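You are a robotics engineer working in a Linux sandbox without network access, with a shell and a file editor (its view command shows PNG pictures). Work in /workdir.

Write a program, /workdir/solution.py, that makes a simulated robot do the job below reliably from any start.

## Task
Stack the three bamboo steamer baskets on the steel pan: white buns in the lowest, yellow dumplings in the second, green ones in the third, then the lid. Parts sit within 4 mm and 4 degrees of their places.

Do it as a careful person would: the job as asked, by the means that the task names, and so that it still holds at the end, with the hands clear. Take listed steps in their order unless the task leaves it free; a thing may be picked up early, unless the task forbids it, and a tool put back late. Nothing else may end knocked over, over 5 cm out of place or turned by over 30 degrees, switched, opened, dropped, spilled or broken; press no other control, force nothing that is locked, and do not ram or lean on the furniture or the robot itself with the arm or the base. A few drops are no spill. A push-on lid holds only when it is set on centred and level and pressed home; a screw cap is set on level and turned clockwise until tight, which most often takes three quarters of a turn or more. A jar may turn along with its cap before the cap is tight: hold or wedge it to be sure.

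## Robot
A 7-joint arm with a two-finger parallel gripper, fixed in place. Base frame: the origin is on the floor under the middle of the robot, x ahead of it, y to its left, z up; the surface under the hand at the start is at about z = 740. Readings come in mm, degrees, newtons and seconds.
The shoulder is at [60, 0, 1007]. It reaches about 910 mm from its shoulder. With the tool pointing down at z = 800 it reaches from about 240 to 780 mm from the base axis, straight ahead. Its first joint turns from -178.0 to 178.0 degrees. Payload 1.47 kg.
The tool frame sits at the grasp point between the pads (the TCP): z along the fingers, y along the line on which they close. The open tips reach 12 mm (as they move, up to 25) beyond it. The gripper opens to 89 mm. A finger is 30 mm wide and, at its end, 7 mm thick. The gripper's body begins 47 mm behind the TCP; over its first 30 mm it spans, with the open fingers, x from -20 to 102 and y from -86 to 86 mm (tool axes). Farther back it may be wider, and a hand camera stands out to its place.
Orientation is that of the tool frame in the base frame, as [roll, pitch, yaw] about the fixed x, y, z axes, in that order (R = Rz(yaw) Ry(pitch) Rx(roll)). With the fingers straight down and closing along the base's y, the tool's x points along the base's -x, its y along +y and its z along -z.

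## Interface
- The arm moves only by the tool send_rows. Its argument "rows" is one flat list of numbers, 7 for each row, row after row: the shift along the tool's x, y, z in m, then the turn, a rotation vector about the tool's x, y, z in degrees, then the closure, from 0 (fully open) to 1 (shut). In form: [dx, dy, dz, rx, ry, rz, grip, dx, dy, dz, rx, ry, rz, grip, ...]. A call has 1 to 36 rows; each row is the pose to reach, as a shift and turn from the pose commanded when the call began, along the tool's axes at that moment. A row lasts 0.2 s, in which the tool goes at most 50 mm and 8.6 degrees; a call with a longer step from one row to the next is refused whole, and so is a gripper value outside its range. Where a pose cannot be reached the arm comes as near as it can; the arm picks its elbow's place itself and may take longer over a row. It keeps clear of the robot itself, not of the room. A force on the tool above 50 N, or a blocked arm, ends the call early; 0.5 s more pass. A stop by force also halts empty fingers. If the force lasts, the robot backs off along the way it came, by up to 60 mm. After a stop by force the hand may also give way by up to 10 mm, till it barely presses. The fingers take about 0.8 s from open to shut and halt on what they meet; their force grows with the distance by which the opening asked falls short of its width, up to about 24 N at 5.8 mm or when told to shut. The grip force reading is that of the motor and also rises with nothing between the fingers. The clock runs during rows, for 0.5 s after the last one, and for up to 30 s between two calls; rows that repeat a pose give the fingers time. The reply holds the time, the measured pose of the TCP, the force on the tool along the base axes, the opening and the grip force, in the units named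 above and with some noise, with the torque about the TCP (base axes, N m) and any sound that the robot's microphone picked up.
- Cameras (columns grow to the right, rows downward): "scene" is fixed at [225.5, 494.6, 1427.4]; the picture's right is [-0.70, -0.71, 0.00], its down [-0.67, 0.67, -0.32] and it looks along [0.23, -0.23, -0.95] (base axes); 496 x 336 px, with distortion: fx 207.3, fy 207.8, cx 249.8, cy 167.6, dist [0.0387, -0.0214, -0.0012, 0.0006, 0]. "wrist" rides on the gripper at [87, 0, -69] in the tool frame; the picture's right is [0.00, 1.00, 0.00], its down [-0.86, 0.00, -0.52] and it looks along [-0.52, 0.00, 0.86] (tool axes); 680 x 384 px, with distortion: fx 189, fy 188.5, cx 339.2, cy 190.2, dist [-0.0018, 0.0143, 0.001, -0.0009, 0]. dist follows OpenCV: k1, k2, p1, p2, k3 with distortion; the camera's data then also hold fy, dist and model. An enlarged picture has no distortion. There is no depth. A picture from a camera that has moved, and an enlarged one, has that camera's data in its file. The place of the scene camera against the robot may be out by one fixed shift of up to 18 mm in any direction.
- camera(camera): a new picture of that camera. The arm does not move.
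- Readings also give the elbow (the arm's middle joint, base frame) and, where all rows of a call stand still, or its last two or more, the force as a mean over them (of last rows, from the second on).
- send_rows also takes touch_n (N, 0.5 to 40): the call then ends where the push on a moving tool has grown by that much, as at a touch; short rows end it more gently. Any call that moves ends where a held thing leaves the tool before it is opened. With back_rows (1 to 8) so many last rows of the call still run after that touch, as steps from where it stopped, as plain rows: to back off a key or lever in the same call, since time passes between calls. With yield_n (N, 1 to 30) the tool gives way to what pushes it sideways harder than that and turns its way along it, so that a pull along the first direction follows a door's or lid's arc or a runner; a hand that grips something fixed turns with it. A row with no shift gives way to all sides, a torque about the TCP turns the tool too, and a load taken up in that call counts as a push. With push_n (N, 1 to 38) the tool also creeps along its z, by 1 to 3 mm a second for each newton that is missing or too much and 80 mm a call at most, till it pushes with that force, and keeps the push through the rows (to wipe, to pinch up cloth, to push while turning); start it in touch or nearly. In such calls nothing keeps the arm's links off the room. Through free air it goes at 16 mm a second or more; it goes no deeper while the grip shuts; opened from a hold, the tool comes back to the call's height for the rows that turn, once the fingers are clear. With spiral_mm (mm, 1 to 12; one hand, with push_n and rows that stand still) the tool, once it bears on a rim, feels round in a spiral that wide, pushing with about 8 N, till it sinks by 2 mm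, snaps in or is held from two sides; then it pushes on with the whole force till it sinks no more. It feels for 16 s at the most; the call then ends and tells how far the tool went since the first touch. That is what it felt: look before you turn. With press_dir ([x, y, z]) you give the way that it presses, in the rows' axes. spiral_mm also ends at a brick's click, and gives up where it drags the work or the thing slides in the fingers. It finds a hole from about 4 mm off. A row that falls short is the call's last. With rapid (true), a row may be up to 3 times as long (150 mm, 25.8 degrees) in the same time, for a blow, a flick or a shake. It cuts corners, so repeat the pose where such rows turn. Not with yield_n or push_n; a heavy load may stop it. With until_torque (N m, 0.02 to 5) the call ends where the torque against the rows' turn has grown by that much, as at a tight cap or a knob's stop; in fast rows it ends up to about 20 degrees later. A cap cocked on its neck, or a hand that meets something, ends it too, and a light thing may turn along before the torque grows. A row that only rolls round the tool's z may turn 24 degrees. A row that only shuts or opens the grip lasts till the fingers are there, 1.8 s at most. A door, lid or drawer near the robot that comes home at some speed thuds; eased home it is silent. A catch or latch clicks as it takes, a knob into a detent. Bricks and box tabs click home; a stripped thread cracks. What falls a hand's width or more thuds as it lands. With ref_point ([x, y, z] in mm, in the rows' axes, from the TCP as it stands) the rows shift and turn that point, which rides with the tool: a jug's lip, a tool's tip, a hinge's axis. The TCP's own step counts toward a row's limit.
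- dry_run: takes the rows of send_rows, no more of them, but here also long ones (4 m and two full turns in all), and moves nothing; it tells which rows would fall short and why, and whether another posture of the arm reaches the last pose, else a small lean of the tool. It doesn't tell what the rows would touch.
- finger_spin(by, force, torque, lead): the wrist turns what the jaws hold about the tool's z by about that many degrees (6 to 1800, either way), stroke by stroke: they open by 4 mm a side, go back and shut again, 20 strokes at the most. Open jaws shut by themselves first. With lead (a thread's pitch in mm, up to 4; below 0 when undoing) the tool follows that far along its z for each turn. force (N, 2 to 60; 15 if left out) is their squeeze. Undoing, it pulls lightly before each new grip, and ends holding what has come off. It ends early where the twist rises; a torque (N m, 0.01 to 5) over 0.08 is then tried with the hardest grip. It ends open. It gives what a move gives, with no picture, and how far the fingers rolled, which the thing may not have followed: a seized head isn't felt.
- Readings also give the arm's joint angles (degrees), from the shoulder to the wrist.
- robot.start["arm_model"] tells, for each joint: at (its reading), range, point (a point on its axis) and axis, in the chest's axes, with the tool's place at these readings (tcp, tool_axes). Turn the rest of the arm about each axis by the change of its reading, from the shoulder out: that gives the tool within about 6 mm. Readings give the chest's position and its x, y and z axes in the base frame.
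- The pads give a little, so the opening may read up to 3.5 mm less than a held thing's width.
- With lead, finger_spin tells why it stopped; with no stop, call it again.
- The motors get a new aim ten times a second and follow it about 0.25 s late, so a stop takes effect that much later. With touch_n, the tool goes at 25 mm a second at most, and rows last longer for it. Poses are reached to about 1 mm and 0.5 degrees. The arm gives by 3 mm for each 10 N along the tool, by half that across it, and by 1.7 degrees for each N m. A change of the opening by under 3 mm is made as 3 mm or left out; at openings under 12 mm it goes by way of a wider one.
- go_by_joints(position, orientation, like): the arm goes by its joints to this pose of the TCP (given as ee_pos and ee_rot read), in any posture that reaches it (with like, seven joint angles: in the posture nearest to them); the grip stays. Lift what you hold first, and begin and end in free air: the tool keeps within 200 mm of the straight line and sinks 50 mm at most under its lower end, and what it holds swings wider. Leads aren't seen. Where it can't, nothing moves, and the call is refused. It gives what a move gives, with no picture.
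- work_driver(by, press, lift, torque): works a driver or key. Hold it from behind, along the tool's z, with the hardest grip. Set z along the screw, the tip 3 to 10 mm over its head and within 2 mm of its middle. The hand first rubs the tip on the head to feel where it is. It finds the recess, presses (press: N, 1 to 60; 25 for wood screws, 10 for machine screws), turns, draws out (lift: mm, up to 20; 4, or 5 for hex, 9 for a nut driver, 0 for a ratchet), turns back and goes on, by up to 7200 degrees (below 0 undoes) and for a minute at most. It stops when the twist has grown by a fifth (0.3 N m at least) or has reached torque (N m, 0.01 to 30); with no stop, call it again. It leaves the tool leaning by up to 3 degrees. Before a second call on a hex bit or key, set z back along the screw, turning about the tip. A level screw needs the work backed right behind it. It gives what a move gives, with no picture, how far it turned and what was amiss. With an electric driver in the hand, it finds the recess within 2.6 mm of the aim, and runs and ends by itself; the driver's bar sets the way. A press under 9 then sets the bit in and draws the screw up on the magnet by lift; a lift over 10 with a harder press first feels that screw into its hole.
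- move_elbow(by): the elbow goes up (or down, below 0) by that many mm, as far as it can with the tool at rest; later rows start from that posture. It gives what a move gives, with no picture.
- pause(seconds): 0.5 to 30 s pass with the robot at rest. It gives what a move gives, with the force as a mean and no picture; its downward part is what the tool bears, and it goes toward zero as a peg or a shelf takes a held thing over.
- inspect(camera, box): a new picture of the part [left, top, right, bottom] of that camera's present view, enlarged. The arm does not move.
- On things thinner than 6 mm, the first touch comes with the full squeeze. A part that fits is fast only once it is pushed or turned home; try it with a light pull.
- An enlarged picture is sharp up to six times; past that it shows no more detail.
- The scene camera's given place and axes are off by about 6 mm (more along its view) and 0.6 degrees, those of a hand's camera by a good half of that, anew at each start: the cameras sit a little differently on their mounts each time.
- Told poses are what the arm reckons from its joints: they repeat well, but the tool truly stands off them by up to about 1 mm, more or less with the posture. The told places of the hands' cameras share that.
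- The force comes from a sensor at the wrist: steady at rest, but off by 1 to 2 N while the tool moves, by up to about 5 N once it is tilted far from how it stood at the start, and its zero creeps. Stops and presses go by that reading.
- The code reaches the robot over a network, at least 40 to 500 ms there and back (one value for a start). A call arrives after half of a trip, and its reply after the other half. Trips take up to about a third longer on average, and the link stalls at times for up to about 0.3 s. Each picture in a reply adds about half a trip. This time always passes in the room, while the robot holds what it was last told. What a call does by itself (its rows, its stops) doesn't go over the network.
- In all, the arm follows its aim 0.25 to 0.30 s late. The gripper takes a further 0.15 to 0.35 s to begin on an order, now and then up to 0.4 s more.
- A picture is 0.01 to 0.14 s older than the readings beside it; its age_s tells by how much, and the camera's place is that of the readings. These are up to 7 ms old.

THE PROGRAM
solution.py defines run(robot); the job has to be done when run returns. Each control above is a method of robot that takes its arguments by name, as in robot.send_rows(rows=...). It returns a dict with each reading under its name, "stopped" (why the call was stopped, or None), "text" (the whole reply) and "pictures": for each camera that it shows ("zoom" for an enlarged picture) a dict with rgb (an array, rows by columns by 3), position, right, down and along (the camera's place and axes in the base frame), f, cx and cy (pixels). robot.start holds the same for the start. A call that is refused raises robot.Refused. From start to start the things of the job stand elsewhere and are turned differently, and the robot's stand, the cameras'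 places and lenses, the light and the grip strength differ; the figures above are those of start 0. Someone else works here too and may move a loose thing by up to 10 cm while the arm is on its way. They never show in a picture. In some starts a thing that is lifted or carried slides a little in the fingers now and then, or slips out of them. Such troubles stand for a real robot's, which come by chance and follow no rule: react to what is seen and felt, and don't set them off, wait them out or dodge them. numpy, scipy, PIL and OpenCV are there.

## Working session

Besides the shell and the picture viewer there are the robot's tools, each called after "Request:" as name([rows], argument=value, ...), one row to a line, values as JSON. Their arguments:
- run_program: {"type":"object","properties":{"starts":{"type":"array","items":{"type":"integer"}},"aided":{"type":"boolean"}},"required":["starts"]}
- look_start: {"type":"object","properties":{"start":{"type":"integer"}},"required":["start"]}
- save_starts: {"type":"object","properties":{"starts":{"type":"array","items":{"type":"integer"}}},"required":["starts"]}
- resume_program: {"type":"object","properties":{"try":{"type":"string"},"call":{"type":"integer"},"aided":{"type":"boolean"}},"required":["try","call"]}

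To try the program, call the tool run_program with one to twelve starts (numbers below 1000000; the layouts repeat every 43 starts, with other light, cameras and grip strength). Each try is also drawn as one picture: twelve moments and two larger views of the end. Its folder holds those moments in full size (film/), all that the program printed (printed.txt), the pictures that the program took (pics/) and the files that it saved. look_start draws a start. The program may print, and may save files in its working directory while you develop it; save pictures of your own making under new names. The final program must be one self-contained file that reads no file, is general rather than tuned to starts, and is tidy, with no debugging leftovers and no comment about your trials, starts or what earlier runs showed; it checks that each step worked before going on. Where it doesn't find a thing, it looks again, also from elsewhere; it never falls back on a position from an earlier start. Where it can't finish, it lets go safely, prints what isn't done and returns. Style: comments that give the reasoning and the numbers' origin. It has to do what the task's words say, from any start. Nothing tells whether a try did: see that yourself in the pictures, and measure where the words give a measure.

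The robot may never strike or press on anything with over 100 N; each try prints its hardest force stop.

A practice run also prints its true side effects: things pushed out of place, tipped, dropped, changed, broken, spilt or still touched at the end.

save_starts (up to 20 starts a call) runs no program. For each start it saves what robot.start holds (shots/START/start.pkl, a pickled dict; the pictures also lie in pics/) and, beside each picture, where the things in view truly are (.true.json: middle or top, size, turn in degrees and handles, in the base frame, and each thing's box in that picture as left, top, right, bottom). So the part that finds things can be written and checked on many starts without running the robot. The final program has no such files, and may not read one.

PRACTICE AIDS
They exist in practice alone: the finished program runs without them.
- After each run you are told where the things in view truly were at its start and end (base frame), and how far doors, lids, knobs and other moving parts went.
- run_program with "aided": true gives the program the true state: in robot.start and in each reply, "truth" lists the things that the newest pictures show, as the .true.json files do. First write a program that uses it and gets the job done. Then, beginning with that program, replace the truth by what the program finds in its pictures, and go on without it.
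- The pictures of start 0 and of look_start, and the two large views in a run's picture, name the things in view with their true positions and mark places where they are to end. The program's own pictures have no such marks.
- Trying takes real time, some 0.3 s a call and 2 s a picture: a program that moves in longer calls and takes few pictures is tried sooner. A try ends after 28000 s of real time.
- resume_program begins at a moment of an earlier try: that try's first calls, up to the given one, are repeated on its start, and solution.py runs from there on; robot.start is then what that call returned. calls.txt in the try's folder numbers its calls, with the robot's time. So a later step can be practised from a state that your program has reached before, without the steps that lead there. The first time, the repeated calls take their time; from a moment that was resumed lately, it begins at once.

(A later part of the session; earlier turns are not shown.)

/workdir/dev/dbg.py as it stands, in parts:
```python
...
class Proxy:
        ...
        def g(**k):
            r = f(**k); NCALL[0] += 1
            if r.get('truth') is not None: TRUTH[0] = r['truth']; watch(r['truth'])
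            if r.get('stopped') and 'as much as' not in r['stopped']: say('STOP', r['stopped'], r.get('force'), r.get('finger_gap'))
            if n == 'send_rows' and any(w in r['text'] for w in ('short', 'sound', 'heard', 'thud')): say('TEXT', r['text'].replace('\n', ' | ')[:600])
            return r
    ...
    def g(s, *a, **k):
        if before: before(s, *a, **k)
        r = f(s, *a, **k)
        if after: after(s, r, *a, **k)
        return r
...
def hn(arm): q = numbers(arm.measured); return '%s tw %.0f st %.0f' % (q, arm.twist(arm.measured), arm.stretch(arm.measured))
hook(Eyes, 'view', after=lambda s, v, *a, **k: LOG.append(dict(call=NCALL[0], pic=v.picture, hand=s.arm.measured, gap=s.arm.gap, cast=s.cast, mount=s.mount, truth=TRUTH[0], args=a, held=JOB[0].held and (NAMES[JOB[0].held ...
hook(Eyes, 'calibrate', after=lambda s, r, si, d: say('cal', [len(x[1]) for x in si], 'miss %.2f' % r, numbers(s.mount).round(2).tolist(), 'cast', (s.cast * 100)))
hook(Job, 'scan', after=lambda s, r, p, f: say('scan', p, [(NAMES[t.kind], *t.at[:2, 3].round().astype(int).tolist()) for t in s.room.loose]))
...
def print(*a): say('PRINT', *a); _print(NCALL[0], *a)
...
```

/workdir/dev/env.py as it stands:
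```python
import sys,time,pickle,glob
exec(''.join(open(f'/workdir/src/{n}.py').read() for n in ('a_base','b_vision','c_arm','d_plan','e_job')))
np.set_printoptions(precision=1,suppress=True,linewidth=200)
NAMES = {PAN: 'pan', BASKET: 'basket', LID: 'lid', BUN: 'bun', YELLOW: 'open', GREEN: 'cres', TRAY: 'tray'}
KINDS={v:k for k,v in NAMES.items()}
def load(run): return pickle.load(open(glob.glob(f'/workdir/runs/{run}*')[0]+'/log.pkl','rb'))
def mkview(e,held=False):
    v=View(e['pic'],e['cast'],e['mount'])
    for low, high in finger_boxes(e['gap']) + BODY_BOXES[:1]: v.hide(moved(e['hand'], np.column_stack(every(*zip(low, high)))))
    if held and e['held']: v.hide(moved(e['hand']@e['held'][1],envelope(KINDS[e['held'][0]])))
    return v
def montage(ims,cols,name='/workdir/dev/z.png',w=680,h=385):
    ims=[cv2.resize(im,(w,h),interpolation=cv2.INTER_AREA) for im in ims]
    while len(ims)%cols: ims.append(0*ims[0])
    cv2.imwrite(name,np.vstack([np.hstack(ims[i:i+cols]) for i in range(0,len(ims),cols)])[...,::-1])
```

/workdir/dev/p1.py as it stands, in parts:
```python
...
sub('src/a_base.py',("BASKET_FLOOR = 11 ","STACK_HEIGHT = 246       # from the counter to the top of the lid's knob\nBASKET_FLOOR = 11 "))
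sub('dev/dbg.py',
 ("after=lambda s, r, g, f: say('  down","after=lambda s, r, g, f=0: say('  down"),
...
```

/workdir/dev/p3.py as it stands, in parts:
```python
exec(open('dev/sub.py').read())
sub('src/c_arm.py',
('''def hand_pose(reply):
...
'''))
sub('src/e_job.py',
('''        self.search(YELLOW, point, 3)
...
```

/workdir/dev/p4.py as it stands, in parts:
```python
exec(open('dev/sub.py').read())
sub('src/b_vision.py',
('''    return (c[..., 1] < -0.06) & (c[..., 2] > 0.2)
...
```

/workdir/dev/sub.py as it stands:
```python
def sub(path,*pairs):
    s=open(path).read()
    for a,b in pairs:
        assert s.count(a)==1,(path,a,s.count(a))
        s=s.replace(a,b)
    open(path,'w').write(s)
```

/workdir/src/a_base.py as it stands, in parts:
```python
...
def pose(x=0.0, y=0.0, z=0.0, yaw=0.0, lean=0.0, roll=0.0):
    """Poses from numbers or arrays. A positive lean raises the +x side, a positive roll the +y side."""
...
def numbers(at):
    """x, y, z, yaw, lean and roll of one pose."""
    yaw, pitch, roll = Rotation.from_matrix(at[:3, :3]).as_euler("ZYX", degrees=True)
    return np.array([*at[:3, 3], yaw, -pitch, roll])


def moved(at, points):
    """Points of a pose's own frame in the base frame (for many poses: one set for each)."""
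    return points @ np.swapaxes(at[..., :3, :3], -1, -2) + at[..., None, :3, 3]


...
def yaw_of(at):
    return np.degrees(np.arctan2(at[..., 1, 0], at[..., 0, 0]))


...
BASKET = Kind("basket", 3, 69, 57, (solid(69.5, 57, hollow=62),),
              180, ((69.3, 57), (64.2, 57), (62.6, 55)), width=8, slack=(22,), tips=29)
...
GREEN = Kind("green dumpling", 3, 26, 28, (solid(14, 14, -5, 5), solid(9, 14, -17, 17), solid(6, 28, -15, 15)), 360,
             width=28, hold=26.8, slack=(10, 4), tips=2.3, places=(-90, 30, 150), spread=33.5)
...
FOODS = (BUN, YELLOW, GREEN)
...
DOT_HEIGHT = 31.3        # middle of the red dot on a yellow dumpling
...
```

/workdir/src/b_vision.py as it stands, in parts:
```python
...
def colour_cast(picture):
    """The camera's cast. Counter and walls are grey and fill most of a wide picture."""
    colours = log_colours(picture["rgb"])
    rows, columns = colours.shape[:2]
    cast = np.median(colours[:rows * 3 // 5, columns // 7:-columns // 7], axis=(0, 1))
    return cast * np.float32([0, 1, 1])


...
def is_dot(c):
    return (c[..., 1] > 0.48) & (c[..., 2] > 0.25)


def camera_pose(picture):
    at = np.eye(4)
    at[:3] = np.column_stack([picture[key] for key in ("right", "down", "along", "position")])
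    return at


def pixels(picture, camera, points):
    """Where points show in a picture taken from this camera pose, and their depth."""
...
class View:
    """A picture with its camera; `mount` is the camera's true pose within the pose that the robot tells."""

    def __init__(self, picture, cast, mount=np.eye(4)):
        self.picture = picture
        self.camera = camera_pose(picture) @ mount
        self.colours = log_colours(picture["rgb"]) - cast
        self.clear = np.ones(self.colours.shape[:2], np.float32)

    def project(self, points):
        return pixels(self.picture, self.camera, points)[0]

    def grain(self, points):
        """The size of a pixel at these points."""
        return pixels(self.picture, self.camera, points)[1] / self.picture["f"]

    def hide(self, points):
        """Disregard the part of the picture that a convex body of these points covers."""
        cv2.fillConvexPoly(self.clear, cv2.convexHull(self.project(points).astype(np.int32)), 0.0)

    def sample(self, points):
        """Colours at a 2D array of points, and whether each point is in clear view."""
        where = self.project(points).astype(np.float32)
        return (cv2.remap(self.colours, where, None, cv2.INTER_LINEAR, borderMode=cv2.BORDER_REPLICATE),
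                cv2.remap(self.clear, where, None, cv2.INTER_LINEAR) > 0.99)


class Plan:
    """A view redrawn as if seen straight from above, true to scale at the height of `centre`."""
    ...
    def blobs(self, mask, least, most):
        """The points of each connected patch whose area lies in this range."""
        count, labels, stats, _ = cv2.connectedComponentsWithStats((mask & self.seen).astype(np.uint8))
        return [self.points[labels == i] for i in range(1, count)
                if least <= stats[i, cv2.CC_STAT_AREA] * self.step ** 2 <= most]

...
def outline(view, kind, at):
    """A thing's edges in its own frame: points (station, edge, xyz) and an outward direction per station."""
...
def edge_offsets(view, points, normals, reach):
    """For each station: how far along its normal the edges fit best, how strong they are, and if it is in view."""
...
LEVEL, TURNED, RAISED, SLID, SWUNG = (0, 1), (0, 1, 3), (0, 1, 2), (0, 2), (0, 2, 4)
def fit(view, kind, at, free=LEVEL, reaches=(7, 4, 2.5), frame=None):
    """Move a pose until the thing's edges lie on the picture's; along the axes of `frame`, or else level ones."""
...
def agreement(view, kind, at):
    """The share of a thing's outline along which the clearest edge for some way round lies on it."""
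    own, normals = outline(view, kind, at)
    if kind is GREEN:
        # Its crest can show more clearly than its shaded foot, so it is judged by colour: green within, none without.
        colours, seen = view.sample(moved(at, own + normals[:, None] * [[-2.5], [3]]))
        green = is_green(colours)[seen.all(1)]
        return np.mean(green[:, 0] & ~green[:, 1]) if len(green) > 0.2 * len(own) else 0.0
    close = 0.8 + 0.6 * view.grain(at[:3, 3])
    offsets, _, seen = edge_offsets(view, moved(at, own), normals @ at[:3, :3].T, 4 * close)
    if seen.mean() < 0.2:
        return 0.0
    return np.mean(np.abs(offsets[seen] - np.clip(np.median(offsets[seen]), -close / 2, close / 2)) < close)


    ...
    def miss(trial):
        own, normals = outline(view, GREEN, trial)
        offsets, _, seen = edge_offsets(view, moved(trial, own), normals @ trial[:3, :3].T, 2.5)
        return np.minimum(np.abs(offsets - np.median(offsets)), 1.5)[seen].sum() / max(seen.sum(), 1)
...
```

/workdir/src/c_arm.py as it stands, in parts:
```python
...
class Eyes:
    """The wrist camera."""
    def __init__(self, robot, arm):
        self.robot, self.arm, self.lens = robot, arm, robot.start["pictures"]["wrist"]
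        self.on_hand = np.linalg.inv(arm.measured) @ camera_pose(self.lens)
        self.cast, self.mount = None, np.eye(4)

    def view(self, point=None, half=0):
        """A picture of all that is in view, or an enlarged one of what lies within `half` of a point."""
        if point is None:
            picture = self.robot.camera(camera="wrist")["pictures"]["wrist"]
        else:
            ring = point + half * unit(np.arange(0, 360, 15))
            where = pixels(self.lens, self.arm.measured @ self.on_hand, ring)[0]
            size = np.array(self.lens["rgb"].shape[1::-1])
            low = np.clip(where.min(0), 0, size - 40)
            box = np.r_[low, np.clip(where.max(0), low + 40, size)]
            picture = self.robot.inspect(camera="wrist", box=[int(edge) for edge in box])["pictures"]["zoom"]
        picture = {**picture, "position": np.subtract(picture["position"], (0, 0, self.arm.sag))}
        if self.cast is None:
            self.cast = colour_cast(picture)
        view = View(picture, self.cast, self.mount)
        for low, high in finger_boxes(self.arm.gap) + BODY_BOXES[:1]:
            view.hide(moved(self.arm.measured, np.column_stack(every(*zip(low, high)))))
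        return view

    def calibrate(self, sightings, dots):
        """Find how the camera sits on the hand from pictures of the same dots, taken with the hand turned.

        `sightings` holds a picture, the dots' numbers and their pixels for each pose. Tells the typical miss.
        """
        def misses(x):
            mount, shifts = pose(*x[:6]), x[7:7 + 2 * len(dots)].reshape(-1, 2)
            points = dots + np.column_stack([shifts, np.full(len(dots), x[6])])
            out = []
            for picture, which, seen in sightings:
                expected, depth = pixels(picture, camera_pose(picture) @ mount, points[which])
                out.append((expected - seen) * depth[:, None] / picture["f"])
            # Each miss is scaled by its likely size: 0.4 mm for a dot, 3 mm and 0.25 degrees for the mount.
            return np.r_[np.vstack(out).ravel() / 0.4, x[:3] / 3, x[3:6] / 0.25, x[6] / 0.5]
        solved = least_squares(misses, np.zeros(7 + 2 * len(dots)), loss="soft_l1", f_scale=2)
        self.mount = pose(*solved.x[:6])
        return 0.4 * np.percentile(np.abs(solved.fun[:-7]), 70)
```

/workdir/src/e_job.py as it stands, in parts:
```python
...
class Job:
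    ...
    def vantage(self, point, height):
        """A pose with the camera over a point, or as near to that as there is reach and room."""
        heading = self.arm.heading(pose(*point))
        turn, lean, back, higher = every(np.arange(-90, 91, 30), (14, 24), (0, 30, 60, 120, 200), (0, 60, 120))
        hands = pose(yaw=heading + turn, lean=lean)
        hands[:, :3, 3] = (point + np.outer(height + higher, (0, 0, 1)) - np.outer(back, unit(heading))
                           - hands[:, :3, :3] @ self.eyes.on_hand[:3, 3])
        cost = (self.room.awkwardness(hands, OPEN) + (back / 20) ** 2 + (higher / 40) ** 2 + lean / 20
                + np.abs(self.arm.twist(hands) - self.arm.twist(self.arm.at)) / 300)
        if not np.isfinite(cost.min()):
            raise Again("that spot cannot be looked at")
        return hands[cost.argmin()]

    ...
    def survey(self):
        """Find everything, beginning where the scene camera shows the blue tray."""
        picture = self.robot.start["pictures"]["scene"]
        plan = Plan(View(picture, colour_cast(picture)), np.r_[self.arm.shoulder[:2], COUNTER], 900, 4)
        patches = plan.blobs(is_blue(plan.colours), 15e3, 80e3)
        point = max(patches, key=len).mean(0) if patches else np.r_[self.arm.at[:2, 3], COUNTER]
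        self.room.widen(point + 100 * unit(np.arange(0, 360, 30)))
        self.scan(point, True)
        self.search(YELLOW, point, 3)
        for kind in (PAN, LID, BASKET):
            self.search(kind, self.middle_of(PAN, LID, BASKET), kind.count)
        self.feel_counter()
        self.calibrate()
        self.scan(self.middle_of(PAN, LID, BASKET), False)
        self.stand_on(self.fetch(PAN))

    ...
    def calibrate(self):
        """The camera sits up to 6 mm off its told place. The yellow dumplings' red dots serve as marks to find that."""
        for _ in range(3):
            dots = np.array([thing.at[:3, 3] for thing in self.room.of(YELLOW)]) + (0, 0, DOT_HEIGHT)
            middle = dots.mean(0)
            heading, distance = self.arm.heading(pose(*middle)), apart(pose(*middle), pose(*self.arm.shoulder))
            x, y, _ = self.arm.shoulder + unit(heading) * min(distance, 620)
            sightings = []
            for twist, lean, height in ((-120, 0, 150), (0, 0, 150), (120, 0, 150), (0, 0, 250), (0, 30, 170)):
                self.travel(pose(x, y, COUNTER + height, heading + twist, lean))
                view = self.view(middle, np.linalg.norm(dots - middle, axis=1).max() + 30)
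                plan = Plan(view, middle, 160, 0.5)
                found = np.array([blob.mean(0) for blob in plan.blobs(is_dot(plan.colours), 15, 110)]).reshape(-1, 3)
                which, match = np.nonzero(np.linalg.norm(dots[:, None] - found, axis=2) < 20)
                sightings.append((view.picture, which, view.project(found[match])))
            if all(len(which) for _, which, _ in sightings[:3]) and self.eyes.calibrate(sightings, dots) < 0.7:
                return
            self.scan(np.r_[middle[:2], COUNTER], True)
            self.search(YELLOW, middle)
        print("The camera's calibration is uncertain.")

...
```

```bash
cd /workdir && python3 - <<'E'
exec(open('dev/env.py').read())
np.set_printoptions(precision=2)
import re
for d in sorted(glob.glob('runs/039_*')+glob.glob('runs/022_*')):
    L=pickle.load(open(d+'/log.pkl','rb'))[14:]
    A=np.vstack([np.c_[e['hand'][:3,:3],np.eye(3)[:,:2]] for e in L]); y=np.concatenate([np.array(e['pic']['position'])-e['hand'][:3,3] for e in L])
    x=np.linalg.lstsq(A,y,rcond=None)[0]; r=(y-A@x).reshape(-1,3)
    rot=np.array([Rotation.from_matrix((np.linalg.inv(e['hand'])@camera_pose(e['pic']))[:3,:3]).as_euler('xyz',degrees=True) for e in L])
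    E=np.array([re.findall(r'\[([^\]]*)\]',l)[0].split() for l in open(d+'/trace.txt') if 'review basket top err' in l],float)
    print(d[5:],'m',x[:3],'b',x[3:],'res',r.std(0),'rot sd',rot.std(0),'perc',E.mean(0)[:2])
E
```

```text
022_start1 m [86.73 -0.03 69.95] b [-1.    1.06] res [0.21 0.25 0.21] rot sd [0.07 0.08 0.04] perc [-1.12  1.97]
022_start10 m [86.72  0.05 69.78] b [1.02 0.4 ] res [0.21 0.19 0.16] rot sd [0.05 0.04 0.07] perc [1.77 1.  ]
022_start2 m [86.7  -0.04 69.77] b [0.91 0.53] res [0.17 0.19 0.19] rot sd [0.04 0.04 0.03] perc [0.7  0.47]
022_start4 m [86.74 -0.03 69.76] b [ 1.04 -0.06] res [0.22 0.21 0.24] rot sd [0.04 0.04 0.04] perc [0.43 0.17]
022_start5 m [86.73 -0.02 69.93] b [-1.29 -0.45] res [0.19 0.19 0.18] rot sd [0.05 0.04 0.03] perc [-2.07  0.2 ]
022_start6 m [86.79 -0.07 69.87] b [1.11 0.6 ] res [0.22 0.19 0.19] rot sd [0.04 0.04 0.04] perc [ 1.37 -0.13]
022_start8 m [86.65 -0.04 70.03] b [-0.05 -1.3 ] res [0.18 0.18 0.21] rot sd [0.05 0.06 0.05] perc [-0.8 -1.5]
022_start9 m [86.69 -0.04 69.9 ] b [-1.15  0.38] res [0.22 0.25 0.21] rot sd [0.06 0.06 0.04] perc [-1.07  0.83]
039_start1 m [86.74 -0.02 69.97] b [-0.94  1.08] res [0.25 0.22 0.23] rot sd [0.08 0.07 0.04] perc [-1.37  2.37]
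039_start12 m [86.75 -0.06 69.88] b [ 1.17 -0.49] res [0.22 0.23 0.25] rot sd [0.04 0.04 0.04] perc [ 1.6 -1.1]
039_start13 m [86.66 -0.03 69.75] b [-0.52 -0.57] res [0.22 0.19 0.21] rot sd [0.07 0.05 0.04] perc [-0.47 -1.13]
039_start14 m [86.74  0.07 69.9 ] b [-0.27  1.17] res [0.29 0.21 0.22] rot sd [0.05 0.05 0.04] perc [0.  0.5]
039_start16 m [86.78 -0.06 69.78] b [-0.06 -0.94] res [0.2  0.21 0.24] rot sd [0.06 0.05 0.04] perc [-0.7 -1. ]
039_start4 m [86.64 -0.02 69.83] b [ 1.12 -0.03] res [0.21 0.22 0.26] rot sd [0.05 0.04 0.06] perc [ 0.53 -0.23]
039_start8 m [86.63 -0.01 70.04] b [-0.03 -1.29] res [0.19 0.26 0.16] rot sd [0.05 0.05 0.04] perc [-0.27 -1.17]
039_start9 m [86.72 -0.02 69.89] b [-1.17  0.33] res [0.2  0.2  0.21] rot sd [0.06 0.06 0.04] perc [-1.    0.83]
```

```bash
cd /workdir && cp -r src dev/src_v24 && python3 - <<'E'
exec(open('dev/sub.py').read())
sub('src/b_vision.py',
('''    """A picture with its camera; `mount` is the camera's true pose within the pose that the robot tells."""

    def __init__(self, picture, cast, mount=np.eye(4)):
        self.picture = picture
        self.camera = camera_pose(picture) @ mount
''','''    """A picture with the pose of its camera."""

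    def __init__(self, picture, camera, cast):
        self.picture, self.camera = picture, camera
'''),
('''    return np.mean(np.abs(offsets[seen] - np.clip(np.median(offsets[seen]), -close / 2, close / 2)) < close)''',
 '''    return np.mean(np.abs(offsets[seen] - np.clip(np.median(offsets[seen]), -0.8 * close, 0.8 * close)) < close)'''))
sub('src/c_arm.py',
('''        self.on_hand = np.linalg.inv(arm.measured) @ camera_pose(self.lens)
        self.cast, self.mount = None, np.eye(4)
''','''        # The camera's told place strays from the hand's by over 1 mm, so it is reckoned from the hand's pose.
        self.mount = self.told_mount = np.linalg.inv(arm.measured) @ camera_pose(self.lens)
        self.cast = None
'''),
("self.arm.measured @ self.on_hand, ring","self.arm.measured @ self.mount, ring"),
('''        picture = {**picture, "position": np.subtract(picture["position"], (0, 0, self.arm.sag))}
''',''),
("View(picture, self.cast, self.mount)","View(picture, self.arm.measured @ self.mount, self.cast)"),
("`sightings` holds a picture, the dots' numbers and their pixels for each pose. Tells the typical miss.","Each sighting is the hand's pose, a picture, the dots' numbers and their pixels. Tells the typical miss."),
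("mount, shifts = pose(*x[:6]),","mount, shifts = self.told_mount @ pose(*x[:6]),"),
("for picture, which, seen in sightings:","for hand, picture, which, seen in sightings:"),
("camera_pose(picture) @ mount, points","hand @ mount, points"),
("self.mount = pose(*solved.x[:6])","self.mount = self.told_mount @ pose(*solved.x[:6])"))
sub('src/e_job.py',
("self.eyes.on_hand[:3, 3]","self.eyes.mount[:3, 3]"),
("View(picture, colour_cast(picture)), np.r_","View(picture, camera_pose(picture), colour_cast(picture)), np.r_"),
("sightings.append((view.picture,","sightings.append((self.arm.measured, view.picture,"),
("for _, which, _ in sightings[:3]","for _, _, which, _ in sightings[:3]"))
sub('dev/dbg.py',("mount=s.mount, truth","mount=s.mount, rigid=True, truth"),("[len(x[1]) for x in si]","[len(x[2]) for x in si]"),("numbers(s.mount).round(2)","numbers(np.linalg.inv(s.told_mount) @ s.mount).round(2)"))
sub('dev/env.py',("v=View(e['pic'],e['cast'],e['mount'])","v=View(e['pic'],(e['hand'] if e.get('rigid') else camera_pose(e['pic']))@e['mount'],e['cast'])"))
E
cat > dev/conv.py <<'E'
exec(open('dev/env.py').read())
# recalibrate old logs with the rigid camera
class O: pass
for d in sorted(glob.glob('runs/039_*')+glob.glob('runs/022_*')):
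    L=pickle.load(open(d+'/log.pkl','rb'))
    if L[0].get('rigid'): continue
    C=[e for e in L if e['who'][-2]=='calibrate'][:5]
    dots=np.array([[*t['centre'][:2],744+DOT_HEIGHT] for t in C[1]['truth'] if 'open' in t['name']]); middle=dots.mean(0); S=[]
    for e in C:
        view=mkview(e); plan = Plan(view, middle, 160, 0.5)
        found = np.array([blob.mean(0) for blob in plan.blobs(is_dot(plan.colours), 15, 110)]).reshape(-1, 3)
        which, match = np.nonzero(np.linalg.norm(dots[:, None] - found, axis=2) < 20); S.append((e['hand'],view.picture, which, view.project(found[match])))
    o=O(); o.told_mount=np.linalg.inv(L[0]['hand'])@camera_pose(L[0]['pic']); m=Eyes.calibrate(o,S,dots)
    for e in L: e['mount']=o.mount; e['rigid']=True
    pickle.dump(L,open(d+'/log.pkl','wb')); print(d,'%.2f'%m)
E
python3 dev/conv.py | tr '\n' ' '; cat > dev/t23.py <<'E'
exec(open('dev/env.py').read())
np.set_printoptions(precision=2)
if len(sys.argv)>1: exec(sys.argv[1])
R={}
for d in sorted(glob.glob('runs/039_*')+glob.glob('runs/022_*')):
    L=pickle.load(open(d+'/log.pkl','rb')); Q={}
    for e in L:
        who=e['who'][-2]
        if who not in('take','put') or not e['truth']: continue
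        v=mkview(e,True); H=pose(yaw=yaw_of(e['hand']))[:3,:2]
        if who=='take':
            T=[t for t in e['truth'] if np.linalg.norm(np.array(e['args'][0])-t['centre'])<8 and t['centre'][2]<765 and t['tilt']<3]
            if not T: continue
            t=T[0]; k=[KINDS[n] for n in KINDS if n in t['name']]
            if not k or k[0] not in FOODS: continue
            k=k[0]; a=pose(*t['centre'][:2],744,t['yaw']); g=fit(v,k,a,TURNED if k is GREEN else LEVEL); own,n=outline(v,k,g); o,_,s=edge_offsets(v,moved(g,own),n@g[:3,:3].T,2.5)
            Q.setdefault(k.name,[]).append([*(g-a)[:3,3]@H,np.median(o[s]),agreement(v,k,g)])
        elif KINDS[e['held'][0]] in FOODS:
            z=786+49*FOODS.index(KINDS[e['held'][0]]); T=[t for t in e['truth'] if 'basket' in t['name'] and abs(t['centre'][2]-z-28)<4]
            if not T: continue
            a=pose(*T[0]['centre'][:2],z); g=fit(v,BASKET,a); r=fit(v,BASKET,g,RAISED)
            Q.setdefault('level',[]).append([*(g-a)[:3,3]@H,0,agreement(v,BASKET,g)]); Q.setdefault('raised',[]).append([*(r-a)[:3,3]@H,(r-a)[2,3],0])
    print(d[5:],' '.join('%s %.1f'%(k[:5],np.mean(x,0)[0]) for k,x in sorted(Q.items())),'dz %.1f'%np.mean(Q['raised'],0)[2])
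    for k,x in Q.items(): R.setdefault(k,[]).extend(x)
for k,x in R.items(): print(k,len(x),np.mean(x,0),np.std(x,0),'min agree %.2f'%np.min(x,0)[3])
E
python3 dev/t23.py
```

```text
runs/022_start1 0.08 runs/022_start10 0.09 runs/022_start2 0.09 runs/022_start4 0.14 runs/022_start5 0.12 runs/022_start6 0.11 runs/022_start8 0.09 runs/022_start9 0.14 runs/039_start1 0.11 runs/039_start12 0.16 runs/039_start13 0.13 runs/039_start14 0.11 runs/039_start16 0.07 runs/039_start4 0.16 runs/039_start8 0.12 runs/039_start9 0.15 022_start1 green -1.2 level -0.1 raise 0.2 white -0.7 yello -0.8 dz 0.6
022_start10 green -0.3 level 0.1 raise 0.1 white -0.3 yello -0.4 dz 0.2
022_start2 green -0.7 level -0.0 raise 0.3 white -0.5 yello -0.5 dz 0.6
022_start4 green 0.1 level 0.1 raise -0.5 white -0.2 yello -0.4 dz -1.1
022_start5 green -0.8 level -0.2 raise 0.3 white -1.5 yello -1.3 dz 1.2
022_start6 green -0.7 level 0.0 raise 0.1 white -0.7 yello -0.4 dz 0.2
022_start8 green -0.6 level -0.1 raise 0.0 white -0.4 yello -0.6 dz 0.3
022_start9 green -0.3 level 0.1 raise 0.4 white 0.3 yello -0.3 dz 0.7
039_start1 green -1.4 level 0.1 raise 0.4 white -1.5 yello -1.2 dz 0.9
039_start12 level -0.8 raise -0.4 white -1.9 dz 1.0
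039_start13 green -0.5 level 0.7 raise 0.9 white -0.1 yello -0.1 dz 0.4
039_start14 level -0.2 raise -0.6 white -0.4 dz -0.8
039_start16 level 0.3 raise 0.2 white -0.3 dz -0.1
039_start4 green 0.2 level 0.2 raise -0.7 white -0.1 yello -0.0 dz -1.7
039_start8 green -0.5 level -0.0 raise -0.2 white -0.1 yello -0.2 dz -0.3
039_start9 green -0.1 level 0.1 raise 0.3 white -0.1 yello -0.5 dz 0.5
white bun 63 [-0.68 -0.05  0.87  0.99] [1.02 0.91 0.25 0.04] min agree 0.71
level 146 [ 0.06 -0.11  0.    0.95] [0.59 0.6  0.   0.05] min agree 0.80
raised 146 [ 0.12 -0.11  0.19  0.  ] [0.66 0.59 0.82 0.  ] min agree 0.00
yellow dumpling 53 [-0.52 -0.1   0.35  1.  ] [0.56 0.7  0.11 0.  ] min agree 0.99
green dumpling 38 [-0.47 -0.27  0.33  1.  ] [0.6  0.33 0.14 0.  ] min agree 1.00
```

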